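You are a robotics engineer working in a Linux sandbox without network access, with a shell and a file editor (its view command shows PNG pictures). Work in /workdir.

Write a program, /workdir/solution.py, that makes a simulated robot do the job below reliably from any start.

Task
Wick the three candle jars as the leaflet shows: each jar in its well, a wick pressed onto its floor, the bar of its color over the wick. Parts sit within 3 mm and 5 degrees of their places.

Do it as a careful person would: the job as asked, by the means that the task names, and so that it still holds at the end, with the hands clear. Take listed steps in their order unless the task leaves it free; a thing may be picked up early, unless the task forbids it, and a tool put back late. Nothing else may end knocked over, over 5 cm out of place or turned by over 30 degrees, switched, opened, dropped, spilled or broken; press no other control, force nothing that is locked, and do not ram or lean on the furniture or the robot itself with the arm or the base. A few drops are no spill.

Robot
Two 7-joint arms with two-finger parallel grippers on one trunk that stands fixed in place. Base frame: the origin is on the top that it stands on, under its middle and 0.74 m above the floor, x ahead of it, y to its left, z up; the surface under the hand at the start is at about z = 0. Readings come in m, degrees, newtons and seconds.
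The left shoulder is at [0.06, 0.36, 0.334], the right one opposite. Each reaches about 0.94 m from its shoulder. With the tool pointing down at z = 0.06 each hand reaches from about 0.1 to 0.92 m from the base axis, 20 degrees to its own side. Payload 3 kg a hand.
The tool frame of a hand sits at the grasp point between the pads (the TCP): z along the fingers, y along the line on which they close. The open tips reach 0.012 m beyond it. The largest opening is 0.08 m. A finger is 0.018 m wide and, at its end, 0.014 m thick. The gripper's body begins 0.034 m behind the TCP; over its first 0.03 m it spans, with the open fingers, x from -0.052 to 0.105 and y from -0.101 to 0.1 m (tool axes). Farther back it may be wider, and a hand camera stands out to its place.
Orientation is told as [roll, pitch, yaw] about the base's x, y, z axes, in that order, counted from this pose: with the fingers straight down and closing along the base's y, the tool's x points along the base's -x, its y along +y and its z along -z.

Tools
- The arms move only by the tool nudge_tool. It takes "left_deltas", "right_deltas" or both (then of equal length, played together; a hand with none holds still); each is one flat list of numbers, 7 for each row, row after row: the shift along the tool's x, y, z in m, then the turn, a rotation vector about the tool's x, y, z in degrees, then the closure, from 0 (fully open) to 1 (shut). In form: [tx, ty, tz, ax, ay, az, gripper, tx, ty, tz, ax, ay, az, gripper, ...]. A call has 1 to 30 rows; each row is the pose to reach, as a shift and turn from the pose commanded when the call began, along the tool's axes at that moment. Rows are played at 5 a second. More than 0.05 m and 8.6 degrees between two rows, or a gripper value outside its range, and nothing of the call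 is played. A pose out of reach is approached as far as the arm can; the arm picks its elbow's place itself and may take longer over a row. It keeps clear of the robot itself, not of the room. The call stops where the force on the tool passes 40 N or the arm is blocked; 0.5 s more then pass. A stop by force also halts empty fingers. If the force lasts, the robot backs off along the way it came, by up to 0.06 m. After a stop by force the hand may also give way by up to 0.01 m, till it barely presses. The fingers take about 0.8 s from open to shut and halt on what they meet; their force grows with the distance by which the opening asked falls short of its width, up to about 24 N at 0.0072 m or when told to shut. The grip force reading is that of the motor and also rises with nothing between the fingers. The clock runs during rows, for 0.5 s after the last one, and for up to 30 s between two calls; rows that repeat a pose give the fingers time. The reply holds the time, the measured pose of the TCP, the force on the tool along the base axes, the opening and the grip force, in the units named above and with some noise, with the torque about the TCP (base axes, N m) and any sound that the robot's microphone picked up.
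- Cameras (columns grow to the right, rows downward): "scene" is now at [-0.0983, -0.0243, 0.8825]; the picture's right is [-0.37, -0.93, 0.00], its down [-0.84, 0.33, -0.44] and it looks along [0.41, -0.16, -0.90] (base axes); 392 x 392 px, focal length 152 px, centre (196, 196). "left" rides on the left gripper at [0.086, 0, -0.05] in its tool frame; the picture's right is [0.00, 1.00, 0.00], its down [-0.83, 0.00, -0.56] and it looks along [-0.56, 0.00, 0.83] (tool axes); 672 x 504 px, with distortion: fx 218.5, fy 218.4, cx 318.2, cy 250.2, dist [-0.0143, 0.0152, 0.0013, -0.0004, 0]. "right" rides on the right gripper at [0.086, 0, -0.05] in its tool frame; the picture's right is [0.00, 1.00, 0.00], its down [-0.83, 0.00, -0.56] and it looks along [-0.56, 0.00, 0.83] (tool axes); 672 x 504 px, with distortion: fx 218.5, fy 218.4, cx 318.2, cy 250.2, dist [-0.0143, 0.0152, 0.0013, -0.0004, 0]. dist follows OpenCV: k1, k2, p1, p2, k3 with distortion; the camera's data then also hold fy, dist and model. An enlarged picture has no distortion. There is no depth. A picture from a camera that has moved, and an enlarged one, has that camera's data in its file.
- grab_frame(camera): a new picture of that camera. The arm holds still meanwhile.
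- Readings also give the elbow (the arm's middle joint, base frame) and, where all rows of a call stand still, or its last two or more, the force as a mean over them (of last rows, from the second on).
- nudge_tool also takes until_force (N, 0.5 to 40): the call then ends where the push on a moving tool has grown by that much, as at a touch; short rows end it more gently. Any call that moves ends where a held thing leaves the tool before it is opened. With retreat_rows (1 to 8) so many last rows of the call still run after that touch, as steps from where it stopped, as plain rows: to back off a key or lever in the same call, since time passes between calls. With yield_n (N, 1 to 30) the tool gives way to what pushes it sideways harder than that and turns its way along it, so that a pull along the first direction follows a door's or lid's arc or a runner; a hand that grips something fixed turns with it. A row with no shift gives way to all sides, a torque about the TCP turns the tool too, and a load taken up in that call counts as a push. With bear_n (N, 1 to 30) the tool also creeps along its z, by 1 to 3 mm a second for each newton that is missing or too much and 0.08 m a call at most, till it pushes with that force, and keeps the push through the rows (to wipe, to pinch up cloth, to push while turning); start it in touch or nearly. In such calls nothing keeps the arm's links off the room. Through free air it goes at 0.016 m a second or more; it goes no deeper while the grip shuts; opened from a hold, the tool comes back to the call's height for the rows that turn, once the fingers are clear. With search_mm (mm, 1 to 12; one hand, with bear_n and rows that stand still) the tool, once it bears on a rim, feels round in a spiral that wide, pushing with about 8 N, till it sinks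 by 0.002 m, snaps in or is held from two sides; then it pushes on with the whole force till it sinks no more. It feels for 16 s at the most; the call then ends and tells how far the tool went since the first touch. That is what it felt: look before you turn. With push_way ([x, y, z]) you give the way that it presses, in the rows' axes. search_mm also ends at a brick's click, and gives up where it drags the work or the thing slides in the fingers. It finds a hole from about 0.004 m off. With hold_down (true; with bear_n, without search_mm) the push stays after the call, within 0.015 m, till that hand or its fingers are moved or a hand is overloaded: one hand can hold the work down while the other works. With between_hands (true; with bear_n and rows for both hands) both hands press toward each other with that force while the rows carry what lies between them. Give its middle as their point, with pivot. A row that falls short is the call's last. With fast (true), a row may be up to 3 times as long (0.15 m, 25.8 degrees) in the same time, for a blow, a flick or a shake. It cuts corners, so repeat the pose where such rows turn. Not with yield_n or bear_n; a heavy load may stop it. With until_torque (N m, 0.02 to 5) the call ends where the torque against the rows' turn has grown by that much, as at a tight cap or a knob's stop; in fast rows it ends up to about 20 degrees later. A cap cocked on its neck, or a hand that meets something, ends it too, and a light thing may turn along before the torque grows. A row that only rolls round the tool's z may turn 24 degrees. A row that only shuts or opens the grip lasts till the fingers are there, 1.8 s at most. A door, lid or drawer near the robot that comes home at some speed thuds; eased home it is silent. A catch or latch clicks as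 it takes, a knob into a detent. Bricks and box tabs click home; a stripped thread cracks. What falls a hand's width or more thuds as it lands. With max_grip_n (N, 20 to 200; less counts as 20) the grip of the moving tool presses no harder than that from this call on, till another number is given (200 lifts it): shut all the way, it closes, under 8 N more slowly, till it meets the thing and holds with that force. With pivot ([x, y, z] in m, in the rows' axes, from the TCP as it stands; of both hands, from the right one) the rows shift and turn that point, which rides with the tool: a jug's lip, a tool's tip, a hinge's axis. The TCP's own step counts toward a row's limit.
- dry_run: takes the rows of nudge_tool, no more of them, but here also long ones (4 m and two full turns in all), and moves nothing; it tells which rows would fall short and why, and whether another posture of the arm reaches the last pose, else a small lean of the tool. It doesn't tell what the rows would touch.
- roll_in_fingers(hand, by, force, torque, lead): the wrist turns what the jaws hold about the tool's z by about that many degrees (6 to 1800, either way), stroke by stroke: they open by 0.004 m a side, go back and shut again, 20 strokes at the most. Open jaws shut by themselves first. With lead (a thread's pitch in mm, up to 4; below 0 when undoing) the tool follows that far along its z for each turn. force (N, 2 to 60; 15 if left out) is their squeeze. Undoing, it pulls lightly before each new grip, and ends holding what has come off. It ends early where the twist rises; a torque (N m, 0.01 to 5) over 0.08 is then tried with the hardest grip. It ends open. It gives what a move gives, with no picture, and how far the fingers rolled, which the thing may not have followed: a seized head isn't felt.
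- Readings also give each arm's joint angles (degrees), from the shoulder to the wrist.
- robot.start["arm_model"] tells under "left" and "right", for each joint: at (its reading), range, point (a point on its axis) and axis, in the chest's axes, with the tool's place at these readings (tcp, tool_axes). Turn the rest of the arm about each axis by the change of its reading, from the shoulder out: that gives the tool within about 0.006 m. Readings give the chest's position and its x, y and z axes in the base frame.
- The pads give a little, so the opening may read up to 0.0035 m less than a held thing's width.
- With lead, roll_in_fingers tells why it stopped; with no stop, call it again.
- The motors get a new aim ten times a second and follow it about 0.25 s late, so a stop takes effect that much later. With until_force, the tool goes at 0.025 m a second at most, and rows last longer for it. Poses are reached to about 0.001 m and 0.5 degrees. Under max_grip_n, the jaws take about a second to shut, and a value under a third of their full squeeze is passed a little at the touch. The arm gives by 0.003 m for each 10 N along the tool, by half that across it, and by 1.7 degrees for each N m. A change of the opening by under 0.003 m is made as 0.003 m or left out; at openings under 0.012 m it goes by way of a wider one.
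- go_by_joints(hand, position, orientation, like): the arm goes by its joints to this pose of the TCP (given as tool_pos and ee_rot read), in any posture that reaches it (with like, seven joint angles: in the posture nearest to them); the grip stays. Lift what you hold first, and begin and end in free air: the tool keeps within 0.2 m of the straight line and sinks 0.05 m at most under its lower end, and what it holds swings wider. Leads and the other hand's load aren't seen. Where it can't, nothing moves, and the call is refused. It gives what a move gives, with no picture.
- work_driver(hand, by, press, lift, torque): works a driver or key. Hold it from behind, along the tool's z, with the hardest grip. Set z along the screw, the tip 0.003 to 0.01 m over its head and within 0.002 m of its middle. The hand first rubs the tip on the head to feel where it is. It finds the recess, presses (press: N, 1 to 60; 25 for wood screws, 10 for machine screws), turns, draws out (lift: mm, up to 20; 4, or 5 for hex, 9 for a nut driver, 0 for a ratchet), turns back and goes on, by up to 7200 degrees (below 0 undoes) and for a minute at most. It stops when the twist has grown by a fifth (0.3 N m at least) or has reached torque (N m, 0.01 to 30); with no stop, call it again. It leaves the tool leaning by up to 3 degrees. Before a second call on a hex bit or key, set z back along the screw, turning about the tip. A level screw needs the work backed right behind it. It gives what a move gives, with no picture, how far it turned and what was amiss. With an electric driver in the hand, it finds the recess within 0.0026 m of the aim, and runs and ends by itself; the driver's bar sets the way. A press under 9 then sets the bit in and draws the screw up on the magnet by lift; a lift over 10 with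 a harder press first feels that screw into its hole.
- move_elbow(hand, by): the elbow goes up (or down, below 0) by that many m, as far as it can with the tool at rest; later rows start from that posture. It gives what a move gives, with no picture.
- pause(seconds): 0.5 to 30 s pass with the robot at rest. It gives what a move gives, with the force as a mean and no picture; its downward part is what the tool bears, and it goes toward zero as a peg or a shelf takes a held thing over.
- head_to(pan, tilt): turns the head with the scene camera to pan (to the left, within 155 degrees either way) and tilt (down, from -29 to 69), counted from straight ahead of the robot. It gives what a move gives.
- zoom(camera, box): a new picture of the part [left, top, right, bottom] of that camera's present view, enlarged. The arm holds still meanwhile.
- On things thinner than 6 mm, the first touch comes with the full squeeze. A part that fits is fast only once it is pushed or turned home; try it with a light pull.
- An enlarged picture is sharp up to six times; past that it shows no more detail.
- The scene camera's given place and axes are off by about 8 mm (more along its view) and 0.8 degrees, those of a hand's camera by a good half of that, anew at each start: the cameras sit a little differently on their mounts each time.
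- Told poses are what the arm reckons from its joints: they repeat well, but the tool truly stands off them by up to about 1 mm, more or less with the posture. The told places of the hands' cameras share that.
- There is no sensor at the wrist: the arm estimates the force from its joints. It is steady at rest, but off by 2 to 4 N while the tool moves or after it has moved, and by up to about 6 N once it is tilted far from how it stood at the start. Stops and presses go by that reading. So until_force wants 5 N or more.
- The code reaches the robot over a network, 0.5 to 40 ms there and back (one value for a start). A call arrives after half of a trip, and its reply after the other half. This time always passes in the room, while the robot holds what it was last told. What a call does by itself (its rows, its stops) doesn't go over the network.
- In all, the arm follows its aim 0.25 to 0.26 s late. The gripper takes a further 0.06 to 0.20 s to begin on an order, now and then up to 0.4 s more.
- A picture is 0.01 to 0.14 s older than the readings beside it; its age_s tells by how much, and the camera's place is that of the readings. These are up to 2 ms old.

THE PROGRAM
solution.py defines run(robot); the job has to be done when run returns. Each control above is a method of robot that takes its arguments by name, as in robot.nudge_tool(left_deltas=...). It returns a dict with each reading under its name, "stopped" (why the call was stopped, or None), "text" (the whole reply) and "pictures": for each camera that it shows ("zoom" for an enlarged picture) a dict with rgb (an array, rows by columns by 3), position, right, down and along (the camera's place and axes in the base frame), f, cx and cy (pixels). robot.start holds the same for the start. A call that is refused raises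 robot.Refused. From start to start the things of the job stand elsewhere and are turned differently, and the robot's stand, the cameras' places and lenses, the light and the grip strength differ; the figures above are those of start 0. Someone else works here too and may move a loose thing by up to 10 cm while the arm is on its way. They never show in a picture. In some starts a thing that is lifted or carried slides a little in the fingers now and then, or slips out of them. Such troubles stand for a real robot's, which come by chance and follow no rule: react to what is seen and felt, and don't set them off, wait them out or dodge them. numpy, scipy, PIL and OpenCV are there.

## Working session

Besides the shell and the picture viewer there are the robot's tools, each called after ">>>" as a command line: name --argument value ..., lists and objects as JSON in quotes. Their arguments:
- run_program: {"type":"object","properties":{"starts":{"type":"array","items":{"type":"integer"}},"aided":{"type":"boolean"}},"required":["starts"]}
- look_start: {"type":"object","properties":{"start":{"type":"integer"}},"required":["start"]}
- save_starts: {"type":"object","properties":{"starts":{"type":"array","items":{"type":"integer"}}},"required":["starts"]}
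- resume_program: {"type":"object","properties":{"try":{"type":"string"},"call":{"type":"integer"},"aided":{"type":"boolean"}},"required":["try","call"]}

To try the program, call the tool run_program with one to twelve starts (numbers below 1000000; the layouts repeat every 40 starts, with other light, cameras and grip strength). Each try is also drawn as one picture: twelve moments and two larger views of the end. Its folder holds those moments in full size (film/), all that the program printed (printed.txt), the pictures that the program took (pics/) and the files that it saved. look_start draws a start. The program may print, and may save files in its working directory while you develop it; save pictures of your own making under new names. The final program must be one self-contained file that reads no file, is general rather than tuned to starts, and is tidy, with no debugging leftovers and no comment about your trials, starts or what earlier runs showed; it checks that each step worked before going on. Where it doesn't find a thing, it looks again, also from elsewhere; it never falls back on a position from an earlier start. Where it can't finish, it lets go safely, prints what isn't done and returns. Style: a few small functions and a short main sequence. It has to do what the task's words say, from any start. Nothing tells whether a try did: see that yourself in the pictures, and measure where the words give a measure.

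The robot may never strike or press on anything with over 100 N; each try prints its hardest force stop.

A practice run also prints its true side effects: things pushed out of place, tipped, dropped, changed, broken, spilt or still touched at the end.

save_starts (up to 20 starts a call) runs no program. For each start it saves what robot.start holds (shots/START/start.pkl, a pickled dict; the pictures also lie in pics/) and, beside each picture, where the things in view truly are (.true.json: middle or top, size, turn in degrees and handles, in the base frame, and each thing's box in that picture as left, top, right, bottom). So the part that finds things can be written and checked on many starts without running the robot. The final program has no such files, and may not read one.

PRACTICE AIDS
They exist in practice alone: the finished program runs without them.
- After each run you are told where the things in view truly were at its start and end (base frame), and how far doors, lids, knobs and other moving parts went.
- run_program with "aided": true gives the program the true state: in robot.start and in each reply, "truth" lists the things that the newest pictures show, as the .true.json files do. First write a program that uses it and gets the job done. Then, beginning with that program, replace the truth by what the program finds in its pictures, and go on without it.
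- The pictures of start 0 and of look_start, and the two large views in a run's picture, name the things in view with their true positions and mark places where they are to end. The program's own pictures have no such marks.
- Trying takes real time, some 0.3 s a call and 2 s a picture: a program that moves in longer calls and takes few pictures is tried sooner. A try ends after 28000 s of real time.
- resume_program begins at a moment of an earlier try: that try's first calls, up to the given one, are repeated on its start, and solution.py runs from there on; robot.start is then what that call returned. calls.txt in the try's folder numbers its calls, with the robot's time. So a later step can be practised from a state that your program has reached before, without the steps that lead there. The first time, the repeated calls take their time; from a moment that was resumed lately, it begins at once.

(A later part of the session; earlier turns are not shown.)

>>> run_program --starts '[7,1,3,4,5,6,8,9,10,11,12,13]' --aided true

```text
start 7: the program ran to its end; ended at 279 s after 240 calls; force stops 0; side effects: none; picture: runs/014_start7/film.png
truly, at the start (base frame, m): orange candle jar middle [0.248, -0.099, 0.023], turned -118.0 degrees; orange centering bar middle [0.48, -0.232, 0.008], turned -112.0 degrees; green candle jar middle [0.158, 0.034, 0.029], turned -87.0 degrees; green centering bar middle [0.378, -0.555, 0.008], turned 167.0 degrees; blue candle jar middle [0.025, -0.166, 0.035], turned -77.0 degrees; blue centering bar middle [0.358, -0.157, 0.008], turned 88.0 degrees; wick middle [0.537, -0.446, 0.052], turned -18.0 degrees; wick middle [0.589, -0.463, 0.052], turned -18.0 degrees; wick middle [0.642, -0.48, 0.052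], turned -18.0 degrees; leaflet middle [0.493, 0.038, 0.133], turned -31.0 degrees; wick holder middle [0.589, -0.463, 0.007], turned -18.0 degrees
truly, at the end (base frame, m): orange candle jar middle [0.239, -0.221, 0.033], turned -133.0 degrees; orange centering bar middle [0.238, -0.222, 0.057], turned -45.0 degrees; green candle jar middle [0.302, -0.285, 0.039], turned -147.0 degrees; green centering bar middle [0.302, -0.286, 0.069], turned -45.0 degrees; blue candle jar middle [0.371, -0.354, 0.045], turned -92.0 degrees; blue centering bar middle [0.37, -0.353, 0.081], turned 135.0 degrees; wick middle [0.239, -0.221, 0.063], turned -48.0 degrees; wick middle [0.302, -0.285, 0.063], turned -63.0 degrees; wick middle [0.371, -0.354, 0.063], turned -3.0 degrees; leaflet middle [0.493, 0.038, 0.133], turned -31.0 degrees; wick holder middle [0.589, -0.463, 0.007], turned -18.0 degrees
-0.2188  0.1315 45.4    30.2   ]
[190 220s]   nudge {'until_force': 6} [0.2407, -0.2195, 0.0672] [0.0, 30.6, 44.9] w 0.058 F [0.9, 0.5, 1.1] [] stopped in row 5 (right hand): the force on the tool changed by as much as was asked; the commanded pose now l
[190 220s] seated, off mm [ 0.  -0.5 -0.4]
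[193 222s] HOME orange bar off mm [-0.3 -0.8  0.   0. ] score 0.92 e[-0.1 -0.3 -0.5]y0.0
[197 230s] survey [ 0.3769 -0.5584  0.077 ] green bar e[-0.   0.5 -0.5]y-0.2
[197 230s] grip green bar [  0.3771  -0.5584   0.018  256.75    30.    ] polar [  0.374 -32.036   0.018 -71.214  30.   ] merit 0.013324269408349335
[203 237s] taken green bar [ 0.378  -0.5544  0.     77.125   0.    ] score 0.98 e[ 0.   0.6 -0.5]y0.1 w 0.0639 hold [  0.0059   0.      -0.0175 179.9349  29.7999]
[207 244s] hold slide [-0.0004  0.     -0.      0.      0.    ] score 0.91 e[-0.  -0.1 -0.3]y0.0 at [ 0.3042 -0.283   0.1433 45.1523 29.5003]
[210 246s] hold slide [-0.0004  0.     -0.0005  0.      0.    ] score 0.91 e[-0.2  0.4 -0.5]y-0.1 at [ 0.3038 -0.2827  0.1316 45.     30.0002]
[213 252s]   nudge {'until_force': 6} [0.3037, -0.2833, 0.079] [0.1, 30.0, 45.5] w 0.0639 F [0.6, -0.3, 1.6] [] stopped in row 5 (right hand): the force on the tool changed by as much as was asked; the commanded pose now l
[213 252s] seated, off mm [-0.2 -0.2 -0.6]
[216 254s] HOME green bar off mm [-0.2 -0.8  0.   0.1] score 0.91 e[-0.3  0.1 -0.5]y0.1
[219 257s] survey [ 0.3624 -0.1574  0.0783] blue bar e[ 0.6 -0.2 -0.5]y-0.9
[219 257s] grip blue bar [ 0.3626 -0.1574  0.018  -2.8594 30.    ] polar [  0.3641  33.8008   0.018  -36.6601  30.    ] merit 0.013814339979750876
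[225 264s] taken blue bar [ 0.3579 -0.1574  0.     -2.2969  0.    ] score 0.97 e[-0.1 -0.4 -0.5]y-0.3 w 0.0698 hold [  0.0055   0.      -0.0178   0.0027 -30.2   ]
[228 267s] hold slide [ 0.0004 -0.0004 -0.      0.      0.    ] score 0.93 e[ 0.1 -0.5 -0.2]y0.1 at [ 0.3735 -0.3505  0.1425 44.9502 30.1   ]
[231 269s] hold slide [-0.0002  0.     -0.      0.      0.    ] score 0.94 e[ 0.3 -0.8  0.2]y0.1 at [ 0.3738 -0.3507  0.1309 44.9502 30.1   ]
[235 275s]   nudge {'until_force': 6} [0.373, -0.3505, 0.0914] [-0.1, 30.1, 44.9] w 0.0698 F [1.1, 0.6, 1.4] [] stopped in row 6 (right hand): the force on the tool changed by as much as was asked; the commanded pose now l
[235 275s] seated, off mm [-0.   0.   0.2]
[238 277s] HOME blue bar off mm [-0.1  0.1  0.   0. ] score 0.96 e[ 0.5 -0.6 -0.5]y0.0
All three jars are wicked.
[240 279s] end real 677 s, cpu 30 s

start 1: the program ran to its end; ended at 332 s after 284 calls; force stops 0; side effects: none; picture: runs/014_start1/film.png
truly, at the start (base frame, m): orange candle jar middle [0.575, 0.502, 0.023], turned 41.0 degrees; orange centering bar middle [0.294, -0.146, 0.008], turned -115.0 degrees; green candle jar middle [0.48, 0.393, 0.029], turned -44.0 degrees; green centering bar middle [0.053, 0.144, 0.008], turned -128.0 degrees; blue candle jar middle [0.391, 0.46, 0.035], turned 77.0 degrees; blue centering bar middle [0.256, 0.09, 0.008], turned -49.0 degrees; leaflet middle [0.589, 0.074, 0.133], turned -128.0 degrees; wick holder middle [0.161, -0.032, 0.007], turned -117.0 degrees
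truly, at the end (base frame, m): orange candle jar middle [0.345, 0.327, 0.033], turned 12.0 degrees; orange centering bar middle [0.345, 0.328, 0.057], turned -135.0 degrees; green candle jar middle [0.281, 0.264, 0.039], turned -44.0 degrees; green centering bar middle [0.281, 0.263, 0.069], turned -135.0 degrees; blue candle jar middle [0.212, 0.195, 0.045], turned 2.0 degrees; blue centering bar middle [0.213, 0.195, 0.081], turned 45.0 degrees; wick middle [0.345, 0.327, 0.063], turned -86.0 degrees; wick middle [0.281, 0.264, 0.063], turned -116.0 degrees; wick middle [0.212, 0.195, 0.063], turned -86.0 degrees; leaflet middle [0.589, 0.074, 0.133], turned -128.0 degrees; wick holder middle [0.161, -0.032, 0.007], turned -117.0 degrees
   0.0051    0.       -0.0184 -179.9985   30.2   ]
[234 274s] hold slide [-0.0029 -0.0004 -0.0045  0.      1.5   ] score 0.88 e[-0.1  0.5 -0.4]y-0.1 TILT 2 at [  0.2852   0.2607   0.1431 -45.1     30.1   ]
[237 276s] hold slide [-0.      0.0004 -0.0005  0.      0.    ] score 0.86 e[-0.4  0.3 -0.4]y-0.0 at [  0.2824   0.2624   0.1355 -44.9525  31.7   ]
[243 283s]   nudge {'until_force': 6} [0.2827, 0.2618, 0.0839] [0.1, 31.7, -45.0] w 0.0636 F [0.2, -4.1, 2.6] [] stopped in row 6 (left hand): the force on the tool changed by as much as was asked; the commanded pose now li
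[243 283s] seated, off mm [-0.2 -0.4 -0.5]
[246 286s] HOME green bar off mm [-0.2  0.3  0.   0.1] score 0.92 e[-0.2  1.3 -0.5]y0.0
[249 288s] survey [0.2683 0.074  0.0776] blue bar e[-0.2  0.3 -0.5]y0.1
[249 288s] grip blue bar [  0.269    0.0753   0.018  311.0625  30.    ] polar [  0.3532 -53.7233   0.018    4.7858  30.    ] merit 0.013996794214135676
[255 295s] taken blue bar [ 0.2558  0.0903  0.     40.9688  0.    ] score 1.00 e[-0.2  0.3 -0.5]y-0.0 w 0.0194 hold [-0.0083  0.     -0.0259 90.4829  0.1532]
[258 302s]   nudge {'until_force': 6} [0.2992, 0.1238, 0.0182] [-0.1, 29.7, 41.5] w 0.0194 F [1.0, -1.6, 1.7] [] stopped in row 12 (left hand): the force on the tool changed by as much as was asked; the commanded pose now l
[260 305s] made room [  0.2842   0.1105  -0.0001 131.9688   0.    ]
[263 309s] survey [0.2875 0.1077 0.078 ] blue bar e[ 0.3 -0.3 -0.6]y-0.3
[263 309s] grip blue bar [  0.288    0.1077   0.0179 311.6563  30.    ] polar [  0.3401 -47.9008   0.0179  -0.4429  30.    ] merit 0.013999972533145737
[270 317s] taken blue bar [  0.2848   0.1114  -0.0001 131.75     0.    ] score 0.97 e[-0.2  0.4 -0.6]y-0.2 w 0.0698 hold [   0.0057    0.       -0.0177 -179.8701   30.0001]
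[273 320s] hold slide [-0.0011 -0.0004 -0.0005  0.      1.5   ] score 0.94 e[ 0.3  0.7 -1. ]y0.0 at [  0.2143   0.1924   0.1431 -45.0508  29.9009]
[276 321s] hold slide [ 0.0002  0.     -0.      0.      0.    ] score 0.93 e[ 0.3  0.4 -0.8]y0.0 TILT 1 at [  0.2145   0.1927   0.1313 -45.0958  31.4002]
[279 326s]   nudge {'until_force': 6} [0.2152, 0.193, 0.0909] [-0.2, 31.4, -45.2] w 0.0698 F [2.3, -1.8, 3.6] [] stopped in row 6 (left hand): the force on the tool changed by as much as was asked; the commanded pose now li
[279 326s] seated, off mm [ 0.6  0.2 -0.7]
[282 329s] HOME blue bar off mm [ 0.1  0.2  0.  -0.3] score 0.96 e[-0.6  0.8 -0.5]y-0.4
All three jars are wicked.
[284 332s] end real 801 s, cpu 32 s

start 3: the program ran to its end; ended at 678 s after 474 calls; force stops 0; side effects: none; picture: runs/014_start3/film.png
truly, at the start (base frame, m): orange candle jar middle [0.212, 0.02, 0.023], turned -103.0 degrees; orange centering bar middle [0.685, -0.305, 0.008], turned 45.0 degrees; green candle jar middle [0.387, -0.266, 0.029], turned -71.0 degrees; green centering bar middle [0.489, -0.25, 0.008], turned -45.0 degrees; blue candle jar middle [0.278, -0.095, 0.035], turned -97.0 degrees; blue centering bar middle [0.309, -0.498, 0.008], turned 77.0 degrees; wick middle [0.557, -0.359, 0.052], turned -41.0 degrees; wick middle [0.598, -0.395, 0.052], turned -41.0 degrees; wick middle [0.64, -0.432, 0.052], turned -41.0 degrees; leaflet middle [0.564, -0.032, 0.133], turned -57.0 degrees; wick holder middle [0.598, -0.395, 0.007], turned -41.0 degrees
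truly, at the end (base frame, m): orange candle jar middle [0.239, -0.221, 0.033], turned -133.0 degrees; orange centering bar middle [0.685, -0.305, 0.008], turned 45.0 degrees; green candle jar middle [0.387, -0.266, 0.029], turned -71.0 degrees; green centering bar middle [0.489, -0.25, 0.008], turned -45.0 degrees; blue candle jar middle [0.278, -0.095, 0.035], turned -97.0 degrees; blue centering bar middle [0.309, -0.498, 0.008], turned 77.0 degrees; wick middle [0.557, -0.359, 0.052], turned -41.0 degrees; wick middle [0.598, -0.395, 0.052], turned -41.0 degrees; wick middle [0.64, -0.432, 0.052], turned -41.0 degrees; leaflet middle [0.564, -0.032, 0.133], turned -57.0 degrees
.5]y-0.6
[424 602s] survey [ 0.384  -0.2663  0.1079] green bar e[-0.6  1.4 -0.5]y2.1
[427 606s] survey [ 0.4929 -0.2351  0.2208] orange wick e[ 0.   0.2 -0.8] | green wick e[ 0.5 -0.5 -0.8] | blue wick e[ 0.1 -0.5 -0.8] | blue jar e[-1.2  0.1 -0.5] | orange bar e[-0.1  1.8 -0.5]y2.0 | green bar e[-0.4  2.7 -0.5]y0.6 | blue bar e[-0.6  0.5 -0.5]y0.4
[430 610s] survey [0.1563 0.0009 0.2199] green jar e[-3.   0.2 -0.5] | blue jar e[-0.1  0.4 -0.5] | green bar e[-1.5  1.7 -0.5]y-0.2
[433 615s] survey [ 0.3839 -0.2664  0.1074] green bar e[-0.7  1.4 -0.5]y2.8
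[436 619s] survey [ 0.4928 -0.234   0.2201] blue jar e[-1.4 -0.1 -0.5] | orange bar e[-0.3  1.8 -0.5]y2.2 | green bar e[-0.6  2.8 -0.5]y0.4 | blue bar e[-0.9  0.3 -0.5]y0.6
[439 624s] survey [0.1565 0.0002 0.2194] green jar e[-3.2 -0.2 -0.5] | blue jar e[-0.6  0.1 -0.5] | green bar e[-1.8  1.3 -0.5]y-0.4
[442 629s] survey [ 0.3849 -0.2658  0.1081] green bar e[-0.9  1.3 -0.5]y1.4
[445 632s] survey [ 0.4929 -0.2339  0.2205] blue jar e[-1.5  0.5 -0.5] | orange bar e[-0.   2.  -0.5]y2.6 | green bar e[-0.5  2.9 -0.5]y0.3 | blue bar e[-1.   0.5 -0.5]y0.7
[448 637s] survey [0.1562 0.0001 0.2187] green jar e[-2.1 -0.1 -0.5] | blue jar e[-0.3  0.2 -0.5] | green bar e[-1.5  1.4 -0.5]y-0.9
[451 642s] survey [ 0.3854 -0.2663  0.1078] green bar e[-0.8  0.9 -0.5]y0.4
[454 646s] survey [ 0.4936 -0.2347  0.2207] blue jar e[-1.1  0.2 -0.5] | green bar e[-0.4  3.  -0.5]y0.7 | blue bar e[-0.5  0.8 -0.5]y0.4
[457 651s] survey [0.156  0.0006 0.22  ] green jar e[-3.4  0.1 -0.5] | blue jar e[-0.7  0.5 -0.5] | green bar e[-2.1  1.9 -0.5]y-0.2
[460 656s] survey [ 0.3832 -0.2665  0.1077] green bar e[-0.8  1.2 -0.5]y1.4
[463 659s] survey [ 0.4929 -0.2341  0.2199] blue jar e[-1.   0.1 -0.5] | orange bar e[ 0.1  1.6 -0.5]y3.0 | green bar e[-0.2  2.6 -0.5]y0.4 | blue bar e[-0.7  0.3 -0.5]y0.6
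[466 664s] survey [0.156  0.0002 0.2204] green jar e[-3.2 -0.1 -0.5] | blue jar e[-0.7  0.3 -0.5] | green bar e[-2.1  1.7 -0.5]y-0.7
Trying again: the green jar does not keep its place.
[470 670s] survey [ 0.4933 -0.2345  0.2197] blue jar e[-1.3  0.3 -0.5] | orange bar e[-0.1  1.7 -0.5]y3.3 | green bar e[-0.3  2.8 -0.5]y0.5 | blue bar e[-0.6  0.5 -0.5]y0.5
[473 675s] survey [0.1565 0.     0.2194] green jar e[-2.7 -0.1 -0.5] | blue jar e[-0.4  0.5 -0.5] | green bar e[-1.3  1.4 -0.5]y-1.0
Stopped: too many mishaps. Not done: green jar, blue jar, orange wick, green wick, blue wick, orange bar, green bar, blue bar
[474 678s] end real 1276 s, cpu 144 s

start 4: the program ran to its end; ended at 330 s after 317 calls; force stops 0; side effects: none; picture: runs/014_start4/film.png
truly, at the start (base frame, m): orange candle jar middle [0.333, -0.169, 0.023], turned 60.0 degrees; orange centering bar middle [0.655, -0.487, 0.008], turned -135.0 degrees; green candle jar middle [0.132, -0.06, 0.029], turned -6.0 degrees; green centering bar middle [0.274, -0.414, 0.008], turned -133.0 degrees; blue candle jar middle [0.38, -0.26, 0.035], turned -29.0 degrees; blue centering bar middle [0.597, -0.555, 0.008], turned 69.0 degrees; wick middle [0.543, -0.34, 0.052], turned -62.0 degrees; wick middle [0.569, -0.388, 0.052], turned -62.0 degrees; wick middle [0.595, -0.437, 0.052], turned -62.0 degrees; leaflet middle [0.552, -0.02, 0.133], turned -29.0 degrees; wick holder middle [0.569, -0.388, 0.007], turned -62.0 degrees
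truly, at the end (base frame, m): orange candle jar middle [0.238, -0.221, 0.033], turned 30.0 degrees; orange centering bar middle [0.655, -0.487, 0.008], turned -135.0 degrees; green candle jar middle [0.302, -0.285, 0.039], turned -51.0 degrees; green centering bar middle [0.274, -0.414, 0.008], turned -133.0 degrees; blue candle jar middle [0.38, -0.26, 0.035], turned -29.0 degrees; blue centering bar middle [0.597, -0.555, 0.008], turned 69.0 degrees; wick middle [0.543, -0.34, 0.052], turned -62.0 degrees; wick middle [0.569, -0.388, 0.052], turned -62.0 degrees; wick middle [0.595, -0.437, 0.052], turned -62.0 degrees; leaflet middle [0.552, -0.02, 0.133], turned -29.0 degrees; wick holder middle [0.569, -0.388, 0.007], turned -62.0 degrees
254  0.2199] blue jar e[ 0.6  0.6 -0.5] | orange bar e[-0.1  2.1 -0.5]y1.9 | green bar e[-1.2  0.4 -0.5]y2.5 | blue bar e[-0.8 -0.2 -0.5]y-1.0
[269 281s] survey [ 0.3807 -0.2604  0.1206] green bar e[-0.8  0.3 -0.5]y0.1
[272 284s] survey [ 0.4885 -0.2256  0.2198] blue jar e[ 0.7  0.5 -0.5] | orange bar e[-0.6  1.8 -0.5]y-0.4 | green bar e[-1.2  0.3 -0.5]y2.1 | blue bar e[-0.8 -0.1 -0.5]y-1.4
[275 286s] survey [ 0.3807 -0.2599  0.1201] green bar e[-0.4  0.3 -0.5]y0.0
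[278 290s] survey [ 0.4889 -0.2257  0.2202] blue jar e[ 0.7  0.9 -0.5] | orange bar e[-0.3  2.3 -0.5]y1.9 | green bar e[-1.   0.7 -0.5]y2.3 | blue bar e[-0.9  0.1 -0.5]y-1.0
Trying again: the blue jar does not keep its place.
[282 294s] survey [ 0.4888 -0.2249  0.2199] blue jar e[ 0.2  0.5 -0.5] | orange bar e[-0.7  1.8 -0.5]y1.8 | green bar e[-1.4  0.3 -0.5]y2.2 | blue bar e[-1.  -0.3 -0.5]y-1.2
[285 297s] survey [ 0.3804 -0.2595  0.1203] green bar e[-0.4  0.2 -0.5]y0.1
[288 300s] survey [ 0.4882 -0.2258  0.2204] blue jar e[ 0.9  0.2 -0.5] | orange bar e[-0.5  1.5 -0.5]y-0.1 | green bar e[-1.3  0.  -0.5]y1.0 | blue bar e[-0.7 -0.6 -0.5]y-1.3
[291 303s] survey [ 0.3806 -0.2596  0.1201] green bar e[-0.5  0.3 -0.5]y0.0
[294 306s] survey [ 0.4894 -0.2258  0.2187] blue jar e[ 0.7  0.8 -0.5] | orange bar e[-0.3  1.8 -0.5]y1.8 | green bar e[-1.3  0.3 -0.5]y2.8 | blue bar e[-0.9 -0.1 -0.5]y-1.4
[297 309s] survey [ 0.3804 -0.2591  0.1202] green bar e[-0.5  0.1 -0.5]y0.1
[300 312s] survey [ 0.4893 -0.2254  0.2194] blue jar e[ 0.2  0.3 -0.5] | orange bar e[-1.1  1.9 -0.5]y-0.5 | green bar e[-1.3  0.3 -0.5]y0.8 | blue bar e[-1.   0.2 -0.5]y-1.4
[303 315s] survey [ 0.3799 -0.2593  0.12  ] green bar e[-0.3  0.1 -0.5]y0.0
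[306 318s] survey [ 0.4883 -0.2258  0.2206] blue jar e[ 0.8  0.6 -0.5] | orange bar e[-0.5  2.  -0.5]y0.1 | green bar e[-1.3  0.6 -0.5]y0.9 | blue bar e[-0.8  0.  -0.5]y-1.6
[309 321s] survey [ 0.3805 -0.2593  0.1202] green bar e[-0.6  0.1 -0.5]y0.2
[312 324s] survey [ 0.489  -0.2251  0.2203] blue jar e[ 0.5  0.4 -0.5] | orange bar e[-0.4  1.8 -0.5]y-0.1 | green bar e[-1.3  0.  -0.5]y1.0 | blue bar e[-0.7 -0.5 -0.5]y-1.3
Trying again: the blue jar does not keep its place.
[316 328s] survey [ 0.4886 -0.2261  0.2196] blue jar e[ 0.8  0.5 -0.5] | orange bar e[-0.3  2.  -0.5]y2.1 | green bar e[-1.2  0.4 -0.5]y2.3 | blue bar e[-0.8 -0.2 -0.5]y-1.4
Stopped: too many mishaps. Not done: blue jar, orange wick, green wick, blue wick, orange bar, green bar, blue bar
[317 330s] end real 782 s, cpu 81 s

start 5: the program ran to its end; ended at 336 s after 330 calls; force stops 0; side effects: none; picture: runs/014_start5/film.png
truly, at the start (base frame, m): orange candle jar middle [0.293, -0.169, 0.023], turned -9.0 degrees; orange centering bar middle [0.367, -0.452, 0.008], turned -86.0 degrees; green candle jar middle [0.16, 0.022, 0.029], turned -85.0 degrees; green centering bar middle [0.574, -0.366, 0.008], turned 19.0 degrees; blue candle jar middle [0.393, -0.244, 0.035], turned 109.0 degrees; blue centering bar middle [0.512, -0.29, 0.008], turned -76.0 degrees; wick middle [0.433, -0.338, 0.052], turned -45.0 degrees; wick middle [0.472, -0.377, 0.052], turned -45.0 degrees; wick middle [0.511, -0.416, 0.052], turned -45.0 degrees; leaflet middle [0.465, 0.024, 0.133], turned -36.0 degrees; wick holder middle [0.472, -0.377, 0.007], turned -45.0 degrees
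truly, at the end (base frame, m): orange candle jar middle [0.293, -0.169, 0.023], turned -9.0 degrees; orange centering bar middle [0.367, -0.452, 0.008], turned -86.0 degrees; green candle jar middle [0.232, -0.214, 0.039], turned -100.0 degrees; green centering bar middle [0.574, -0.366, 0.008], turned 19.0 degrees; blue candle jar middle [0.393, -0.244, 0.035], turned 109.0 degrees; blue centering bar middle [0.512, -0.29, 0.008], turned -76.0 degrees; wick middle [0.433, -0.338, 0.052], turned -45.0 degrees; wick middle [0.472, -0.377, 0.052], turned -45.0 degrees; wick middle [0.511, -0.416, 0.052], turned -45.0 degrees; leaflet middle [0.465, 0.024, 0.133], turned -36.0 degrees; wick holder middle [0.472, -0.377, 0.007], turned -45.0 degrees
[-0.4  0.3 -0.5]y0.2 | green bar e[-0.4  0.8 -0.5]y0.8 | blue bar e[-0.6  1.1 -0.5]y0.0
Trying again: the blue jar does not keep its place.
[295 300s] survey [ 0.4989 -0.2068  0.2195] orange jar e[ 0.8 -3.7 -0.5] | blue jar e[-1.5 -0.3 -0.5] | orange bar e[-0.5 -0.1 -0.5]y0.3 | green bar e[-0.6  0.5 -0.5]y0.6 | blue bar e[-0.7  0.6 -0.5]y0.3
[298 304s] survey [ 0.391  -0.2443  0.1204] orange jar e[-1.1 -0.2 -0.5] | orange bar e[-0.7  0.1 -0.5]y-0.1 | green bar e[-1.2  0.9 -0.5]y1.2
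[301 307s] survey [ 0.498  -0.2067  0.2201] orange jar e[-2.9 -2.  -0.5] | blue jar e[-1.3 -0.1 -0.5] | orange bar e[ 0.   0.1 -0.5]y0.0 | green bar e[-0.2  0.6 -0.5]y0.5 | blue bar e[-0.4  0.9 -0.5]y0.0
[304 310s] survey [ 0.3914 -0.2443  0.1205] orange jar e[-1.4 -0.2 -0.5] | orange bar e[-0.9  0.1 -0.5]y-0.3 | green bar e[-1.3  0.9 -0.5]y1.5
[307 313s] survey [ 0.4994 -0.2064  0.22  ] orange jar e[-2.9 -2.1 -0.5] | blue jar e[-1.4 -0.1 -0.5] | orange bar e[-0.2  0.3 -0.5]y0.6 | green bar e[-0.9  0.5 -0.5]y0.7 | blue bar e[-0.6  0.9 -0.5]y0.3
[310 316s] survey [ 0.3912 -0.2435  0.1204] orange jar e[-1.2 -0.6 -0.5] | orange bar e[-0.9  0.1 -0.5]y-0.2 | green bar e[-1.2  0.6 -0.5]y1.0
[313 319s] survey [ 0.4991 -0.2071  0.2195] orange jar e[-2.9 -2.1 -0.5] | blue jar e[-1.4 -0.2 -0.5] | orange bar e[-0.2  0.1 -0.5]y0.5 | green bar e[-0.5  0.4 -0.5]y0.2 | blue bar e[-0.5  0.8 -0.5]y-0.2
[316 322s] survey [ 0.3916 -0.2438  0.1202] orange jar e[-1.  -0.3 -0.5] | orange bar e[-0.8  0.3 -0.5]y-0.5 | green bar e[-1.4  1.  -0.5]y1.2
[319 325s] survey [ 0.4987 -0.2077  0.2202] orange jar e[-2.9 -2.  -0.5] | blue jar e[-1.3 -0.1 -0.5] | orange bar e[-0.1  0.3 -0.5]y0.6 | green bar e[-0.6  0.6 -0.5]y0.7 | blue bar e[-0.5  1.  -0.5]y-0.4
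[322 328s] survey [ 0.3916 -0.2439  0.1197] orange jar e[-1.  -0.4 -0.5] | orange bar e[-0.8  0.3 -0.5]y-0.1 | green bar e[-1.6  0.9 -0.5]y1.2
[325 330s] survey [ 0.499  -0.2069  0.2202] orange jar e[-2.9 -1.9 -0.5] | blue jar e[-1.3 -0.1 -0.5] | orange bar e[-0.1 -0.  -0.5]y0.3 | green bar e[-0.5  0.4 -0.5]y0.2 | blue bar e[-0.3  0.8 -0.5]y0.2
Trying again: the blue jar does not keep its place.
[329 334s] survey [ 0.4984 -0.2068  0.2201] orange jar e[-2.6 -2.1 -0.5] | blue jar e[-1.4 -0.2 -0.5] | orange bar e[-0.1 -0.  -0.5]y0.3 | green bar e[-0.5  0.4 -0.5]y0.5 | blue bar e[-0.4  1.  -0.5]y0.3
Stopped: too many mishaps. Not done: orange jar, blue jar, orange wick, green wick, blue wick, orange bar, green bar, blue bar
[330 336s] end real 774 s, cpu 82 s

start 6: the program ran to its end; ended at 368 s after 340 calls; force stops 0; side effects: none; picture: runs/014_start6/film.png
truly, at the start (base frame, m): orange candle jar middle [0.375, 0.181, 0.023], turned 17.0 degrees; orange centering bar middle [0.055, -0.15, 0.008], turned 50.0 degrees; green candle jar middle [0.488, 0.271, 0.029], turned -95.0 degrees; green centering bar middle [0.209, -0.151, 0.008], turned 63.0 degrees; blue candle jar middle [0.307, 0.493, 0.035], turned 79.0 degrees; blue centering bar middle [0.26, 0.073, 0.008], turned -107.0 degrees; leaflet middle [0.609, 0.1, 0.133], turned -121.0 degrees
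truly, at the end (base frame, m): orange candle jar middle [0.344, 0.327, 0.033], turned 32.0 degrees; orange centering bar middle [0.055, -0.15, 0.008], turned 50.0 degrees; green candle jar middle [0.281, 0.264, 0.039], turned -80.0 degrees; green centering bar middle [0.209, -0.151, 0.008], turned 63.0 degrees; blue candle jar middle [0.307, 0.493, 0.035], turned 79.0 degrees; blue centering bar middle [0.26, 0.073, 0.008], turned -107.0 degrees; wick middle [0.205, -0.008, 0.052], turned -143.0 degrees; wick middle [0.161, -0.042, 0.052], turned -143.0 degrees; wick middle [0.117, -0.075, 0.052], turned -143.0 degrees
224 243s] survey [0.3066 0.4937 0.1198] 
[227 246s] survey [0.4065 0.5474 0.2207] blue jar e[-0.4  0.7 -0.5]
[230 250s] survey [0.306  0.4936 0.1195] 
[233 253s] survey [0.406  0.5484 0.2198] blue jar e[-0.4  0.9 -0.5]
Trying again: the blue jar does not keep its place.
[237 257s] survey [0.4063 0.5485 0.2197] blue jar e[-0.4  0.8 -0.5]
[240 260s] survey [0.306  0.4933 0.1204] 
[243 263s] survey [0.4068 0.5476 0.2202] blue jar e[-0.4  0.6 -0.5]
[246 266s] survey [0.3069 0.4935 0.1206] 
[249 270s] survey [0.4061 0.5478 0.2198] blue jar e[-0.8  0.6 -0.5]
[252 273s] survey [0.3054 0.4938 0.1194] 
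[255 276s] survey [0.4061 0.5476 0.2199] blue jar e[-0.4  0.7 -0.5]
[258 279s] survey [0.3068 0.4935 0.1197] 
[261 282s] survey [0.406  0.5476 0.2203] blue jar e[-0.4  0.5 -0.5]
[264 285s] survey [0.306  0.4934 0.1201] 
[267 289s] survey [0.4066 0.5474 0.2201] blue jar e[-0.4  0.7 -0.5]
Trying again: the blue jar does not keep its place.
[271 293s] survey [0.4065 0.5474 0.2199] blue jar e[-0.5  0.5 -0.5]
[274 296s] survey [0.3064 0.4934 0.1206] 
[277 299s] survey [0.4065 0.5478 0.2204] blue jar e[-0.5  0.5 -0.5]
[280 303s] survey [0.3067 0.4935 0.1198] 
[283 306s] survey [0.406  0.5475 0.2198] blue jar e[-0.4  0.5 -0.5]
[286 309s] survey [0.3064 0.4938 0.1201] 
[289 312s] survey [0.4062 0.5477 0.2204] blue jar e[-0.6  0.8 -0.5]
[292 315s] survey [0.3062 0.4942 0.1194] 
[295 319s] survey [0.406  0.5475 0.2207] blue jar e[-0.4  0.6 -0.5]
[298 322s] survey [0.306  0.4935 0.1202] 
[301 325s] survey [0.4065 0.5477 0.2197] blue jar e[-0.7  0.8 -0.5]
Trying again: the blue jar does not keep its place.
[305 329s] survey [0.4061 0.5482 0.2203] blue jar e[-0.7  0.7 -0.5]
[308 332s] survey [0.3063 0.4936 0.1198] 
[311 336s] survey [0.4061 0.5476 0.2202] blue jar e[-0.5  0.7 -0.5]
[314 339s] survey [0.3064 0.4942 0.1206] 
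[317 342s] survey [0.4061 0.5478 0.2198] blue jar e[-0.5  0.9 -0.5]
[320 346s] survey [0.3063 0.4938 0.1197] 
[323 349s] survey [0.4062 0.5479 0.2208] blue jar e[-0.5  0.6 -0.5]
[326 352s] survey [0.306  0.4934 0.12  ] 
[329 355s] survey [0.4061 0.5479 0.2202] blue jar e[-0.6  1.  -0.5]
[332 358s] survey [0.306  0.4937 0.1198] 
[335 361s] survey [0.4058 0.5483 0.2207] blue jar e[-0.4  0.6 -0.5]
Trying again: the blue jar does not keep its place.
[339 365s] survey [0.4061 0.5481 0.22  ] blue jar e[-0.7  0.6 -0.5]
Stopped: too many mishaps. Not done: blue jar, orange wick, green wick, blue wick, orange bar, green bar, blue bar
[340 368s] end real 845 s, cpu 99 s

start 8: the program ran to its end; ended at 299 s after 251 calls; force stops 0; side effects: none; picture: runs/014_start8/film.png
truly, at the start (base frame, m): orange candle jar middle [0.428, -0.172, 0.023], turned 101.0 degrees; orange centering bar middle [0.546, -0.305, 0.008], turned 87.0 degrees; green candle jar middle [0.121, 0.054, 0.029], turned 136.0 degrees; green centering bar middle [0.485, -0.27, 0.008], turned 35.0 degrees; blue candle jar middle [0.239, -0.085, 0.035], turned -88.0 degrees; blue centering bar middle [0.469, -0.507, 0.008], turned 21.0 degrees; wick middle [0.565, -0.405, 0.052], turned -59.0 degrees; wick middle [0.593, -0.452, 0.052], turned -59.0 degrees; wick middle [0.622, -0.499, 0.052], turned -59.0 degrees; leaflet middle [0.58, -0.077, 0.133], turned -42.0 degrees; wick holder middle [0.593, -0.452, 0.007], turned -59.0 degrees
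truly, at the end (base frame, m): orange candle jar middle [0.238, -0.221, 0.033], turned -138.0 degrees; orange centering bar middle [0.239, -0.222, 0.057], turned 135.0 degrees; green candle jar middle [0.303, -0.285, 0.039], turned 74.0 degrees; green centering bar middle [0.302, -0.284, 0.069], turned 135.0 degrees; blue candle jar middle [0.371, -0.353, 0.045], turned -146.0 degrees; blue centering bar middle [0.371, -0.354, 0.081], turned 135.0 degrees; wick middle [0.238, -0.221, 0.063], turned -43.0 degrees; wick middle [0.303, -0.285, 0.063], turned -73.0 degrees; wick middle [0.371, -0.353, 0.063], turned -43.0 degrees; leaflet middle [0.58, -0.077, 0.133], turned -42.0 degrees; wick holder middle [0.593, -0.452, 0.007], turned -59.0 degrees
02 240s]   nudge {'until_force': 6} [0.2417, -0.2187, 0.067] [0.0, 30.8, 44.8] w 0.0578 F [-1.2, 0.6, 2.6] [] stopped in row 5 (right hand): the force on the tool changed by as much as was asked; the commanded pose now l
[202 240s] seated, off mm [ 0.3 -0.  -0.6]
[205 242s] HOME orange bar off mm [ 0.3 -0.3  0.   0. ] score 0.92 e[-0.4  1.  -0.5]y-0.0
[208 246s] survey [ 0.4877 -0.2722  0.0779] green bar e[ 1.   1.3 -0.5]y0.0
[208 246s] grip green bar [  0.4883  -0.2719   0.018  305.0312  30.    ] polar [  0.4373  11.6187   0.018  -66.5874  30.    ] merit 0.012395271789656532
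[214 254s] taken green bar [  0.4855  -0.2685   0.     124.75     0.    ] score 0.96 e[ 0.5  1.5 -0.5]y-0.2 w 0.064 hold [   0.0053    0.       -0.0176 -179.9566   29.7   ]
[217 258s] hold slide [-0.0008 -0.0008 -0.0005  0.      0.    ] score 0.92 e[-0.6  0.6 -1. ]y-0.2 at [ 0.3054 -0.2817  0.1429 44.7024 29.6006]
[220 260s] hold slide [-0.0002  0.0004 -0.      0.      0.    ] score 0.92 e[ 0.3  0.7 -0.2]y0.3 at [ 0.3048 -0.2824  0.1317 45.2518 29.6003]
[223 266s]   nudge {'until_force': 6} [0.3049, -0.2822, 0.0791] [0.3, 29.7, 44.9] w 0.064 F [-0.8, 0.2, 1.7] [] stopped in row 5 (right hand): the force on the tool changed by as much as was asked; the commanded pose now l
[223 266s] seated, off mm [ 0.4  0.3 -0.3]
[226 268s] HOME green bar off mm [ 0.3  0.3  0.  -0.2] score 0.91 e[ 0.3 -0.  -0.5]y-0.2
[230 274s] survey [ 0.4699 -0.5094  0.0782] blue bar e[ 0.5  0.6 -0.5]y-0.2
[230 274s] grip blue bar [  0.4709  -0.5101   0.018  290.7812  30.    ] polar [  0.4375 -20.068    0.018  -49.1508  30.    ] merit 0.0136697660990117
[236 281s] taken blue bar [  0.4699  -0.506    0.     110.9688   0.    ] score 0.98 e[ 0.9  1.  -0.5]y-0.0 w 0.0699 hold [   0.0055    0.       -0.0172 -179.9405   30.1001]
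[240 287s] hold slide [-0.0006 -0.0004 -0.002   0.      0.5   ] score 0.93 e[-0.2  0.5 -1. ]y-0.3 at [ 0.3735 -0.3503  0.1432 44.7009 30.3002]
[243 289s] hold slide [-0.     -0.0004 -0.      0.      0.    ] score 0.93 e[-0.5  0.5 -0.3]y0.2 at [ 0.3734 -0.3506  0.1329 45.2009 30.3002]
[246 294s]   nudge {'until_force': 6} [0.3738, -0.3512, 0.0924] [-0.1, 30.7, 44.8] w 0.0699 F [-1.3, -0.1, 1.1] [] stopped in row 5 (right hand): the force on the tool changed by as much as was asked; the commanded pose now l
[246 294s] seated, off mm [ 0.2 -0.2 -0.3]
[249 296s] HOME blue bar off mm [ 0.3 -0.4  0.  -0.1] score 0.96 e[-0.2  0.7 -0.5]y-0.1
All three jars are wicked.
[251 299s] end real 671 s, cpu 30 s

start 9: the program ran to its end; ended at 64 s after 49 calls; force stops 0; side effects: none; picture: runs/014_start9/film.png
truly, at the start (base frame, m): orange candle jar middle [0.343, -0.195, 0.023], turned 17.0 degrees; orange centering bar middle [0.463, -0.295, 0.008], turned -71.0 degrees; green candle jar middle [0.232, -0.067, 0.029], turned -84.0 degrees; green centering bar middle [0.515, -0.23, 0.008], turned -90.0 degrees; blue candle jar middle [0.154, 0.112, 0.035], turned 85.0 degrees; blue centering bar middle [0.622, -0.423, 0.008], turned -8.0 degrees; wick middle [0.498, -0.434, 0.052], turned -41.0 degrees; wick middle [0.54, -0.471, 0.052], turned -41.0 degrees; wick middle [0.581, -0.507, 0.052], turned -41.0 degrees; leaflet middle [0.554, -0.022, 0.133], turned -37.0 degrees; wick holder middle [0.54, -0.471, 0.007], turned -41.0 degrees
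truly, at the end (base frame, m): orange candle jar middle [0.343, -0.195, 0.023], turned 17.0 degrees; orange centering bar middle [0.463, -0.295, 0.008], turned -71.0 degrees; green candle jar middle [0.232, -0.067, 0.029], turned -84.0 degrees; green centering bar middle [0.515, -0.23, 0.008], turned -90.0 degrees; blue candle jar middle [0.154, 0.112, 0.035], turned 85.0 degrees; blue centering bar middle [0.622, -0.423, 0.008], turned -8.0 degrees; wick middle [0.498, -0.434, 0.052], turned -41.0 degrees; wick middle [0.54, -0.471, 0.052], turned -41.0 degrees; wick middle [0.581, -0.507, 0.052], turned -41.0 degrees
0.8 -0.2 -0.5]y-0.5 | green bar e[ 0.6  0.4 -0.5]y-1.0 | blue bar e[ 0.   0.  -0.5]y-0.4
[30 39s] survey [ 0.3616 -0.6121  0.2207] orange jar e[ 0.6  0.5 -0.5] | orange bar e[-0.4 -0.7 -0.5]y1.9 | green bar e[ 0.4  0.6 -0.5]y1.0 | blue bar e[ 1.  -0.8 -0.5]y-1.5
[33 44s] survey [ 0.7242 -0.3231  0.2191] orange bar e[ 1.7  0.6 -0.5]y-0.9 | green bar e[ 0.8  0.8 -0.5]y-0.8 | blue bar e[ 0.4  0.2 -0.5]y0.0
[34 44s]   dry right hand would fall short: row 25, 26, 27, 28 (row 25: the arm would meet the other arm; short by 0.012 m and 2.0 degrees; another posture of the arm reaches the last pose)
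[35 44s]   dry right hand would fall short: row 23, 24, 25, 26, 27, 28, 29, 30 (row 23: the arm would meet the other arm; short by 0.018 m and 3.0 degrees; another posture of the arm reaches the last pose)
[36 44s]   dry right hand would fall short: row 22, 23, 24, 25, 26, 27, 28, 29, 30 (row 22: the arm would meet the other arm; short by 0.017 m and 3.0 degrees; another posture of the arm reaches the last pose)
[37 44s]   dry right hand would fall short: row 25, 26, 27, 28, 29 (row 25: the arm would meet the other arm; short by 0.012 m and 2.0 degrees; another posture of the arm reaches the last pose)
[38 44s]   dry right hand would fall short: row 24, 25, 26, 27, 28, 29, 30 (row 24: the arm would meet the other arm; short by 0.018 m and 3.0 degrees; another posture of the arm reaches the last pose)
[39 44s]   dry right hand would fall short: row 23, 24, 25, 26, 27, 28, 29, 30 (row 23: the arm would meet the other arm; short by 0.017 m and 3.0 degrees; another posture of the arm reaches the last pose)
[40 44s]   dry right hand would fall short: row 23, 24, 25, 26, 27, 28, 29, 30 (row 23: the arm would meet the other arm; short by 0.018 m and 3.0 degrees; another posture of the arm reaches the last pose)
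[41 44s]   dry right hand would fall short: row 22, 23, 24, 25, 26, 27, 28, 29, 30 (row 22: the arm would meet the other arm; short by 0.018 m and 3.0 degrees; another posture of the arm reaches the last pose)
[45 57s] survey [0.2765 0.1216 0.2501] orange jar e[ 1.2  2.2 -0.5] | green jar e[ 0.8  0.6 -0.5] | blue jar e[ 0.2  0.5 -0.5] | orange bar e[-0.3 -0.4 -0.5]y-1.9 | green bar e[-0.3  0.3 -0.5]y-1.6
[48 61s] survey [ 0.0899 -0.1155  0.22  ] green jar e[ 1.1 -0.3 -0.5]
Stopped: not found: green wick, blue wick, orange wick. Not done: orange jar, green jar, blue jar, orange wick, green wick, blue wick, orange bar, green bar, blue bar
[49 64s] end real 125 s, cpu 15 s

start 10: the program ran to its end; ended at 70 s after 59 calls; force stops 0; side effects: none; picture: runs/014_start10/film.png
truly, at the start (base frame, m): orange candle jar middle [0.338, -0.114, 0.023], turned 15.0 degrees; orange centering bar middle [0.547, -0.328, 0.008], turned 62.0 degrees; green candle jar middle [0.257, 0.077, 0.029], turned -177.0 degrees; green centering bar middle [0.697, -0.562, 0.008], turned 100.0 degrees; blue candle jar middle [0.378, -0.207, 0.035], turned -44.0 degrees; blue centering bar middle [0.366, -0.504, 0.008], turned 25.0 degrees; wick middle [0.543, -0.449, 0.052], turned -74.0 degrees; wick middle [0.558, -0.501, 0.052], turned -74.0 degrees; wick middle [0.573, -0.554, 0.052], turned -74.0 degrees; leaflet middle [0.569, -0.064, 0.133], turned -29.0 degrees; wick holder middle [0.558, -0.501, 0.007], turned -74.0 degrees
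truly, at the end (base frame, m): orange candle jar middle [0.338, -0.114, 0.023], turned 15.0 degrees; orange centering bar middle [0.547, -0.328, 0.008], turned 62.0 degrees; green candle jar middle [0.257, 0.077, 0.029], turned -177.0 degrees; green centering bar middle [0.697, -0.562, 0.008], turned 100.0 degrees; blue candle jar middle [0.378, -0.207, 0.035], turned -44.0 degrees; blue centering bar middle [0.366, -0.504, 0.008], turned 25.0 degrees; wick middle [0.543, -0.449, 0.052], turned -74.0 degrees; wick middle [0.558, -0.501, 0.052], turned -74.0 degrees; wick middle [0.573, -0.554, 0.052], turned -74.0 degrees
t by 0.036 m and 7.0 degrees; another posture of the arm reaches the last pose)
[43 44s]   dry right hand would fall short: row 21, 22, 23, 24, 25, 26, 27, 28, 29, 30 (row 21: the arm would meet the other arm; short by 0.01 m and 2.0 degrees; another posture of the arm reaches the last pose)
[44 44s]   dry right hand would fall short: row 25, 26, 27, 28, 29, 30 (row 25: the arm would meet the other arm; short by 0.018 m and 3.0 degrees; another posture of the arm reaches the last pose)
[45 44s]   dry right hand would fall short: row 24, 25, 26, 27, 28, 29, 30 (row 24: the arm would meet the other arm; short by 0.018 m and 3.0 degrees; another posture of the arm reaches the last pose)
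[46 44s]   dry right hand would fall short: row 24, 25, 26, 27, 28, 29, 30 (row 24: the arm would meet the other arm; short by 0.028 m and 5.0 degrees; another posture of the arm reaches the last pose)
[47 44s]   dry right hand would fall short: row 23, 24, 25, 26, 27, 28, 29, 30 (row 23: the arm would meet the other arm; short by 0.018 m and 3.0 degrees; another posture of the arm reaches the last pose)
[48 44s]   dry right hand would fall short: row 25, 26, 27, 28 (row 25: the arm would meet the other arm; short by 0.008 m and 1.0 degrees; no clear posture reaches the last pose from here; it does with the tool turned by [-14.0, 0.0, 5.0] degrees about the base axes)
[49 44s]   dry right hand would fall short: row 25, 26, 27, 28, 29 (row 25: the arm would meet the other arm; short by 0.01 m and 1.0 degrees; no clear posture reaches the last pose from here; it does with the tool turned by [-14.0, 0.0, 5.0] degrees about the base axes)
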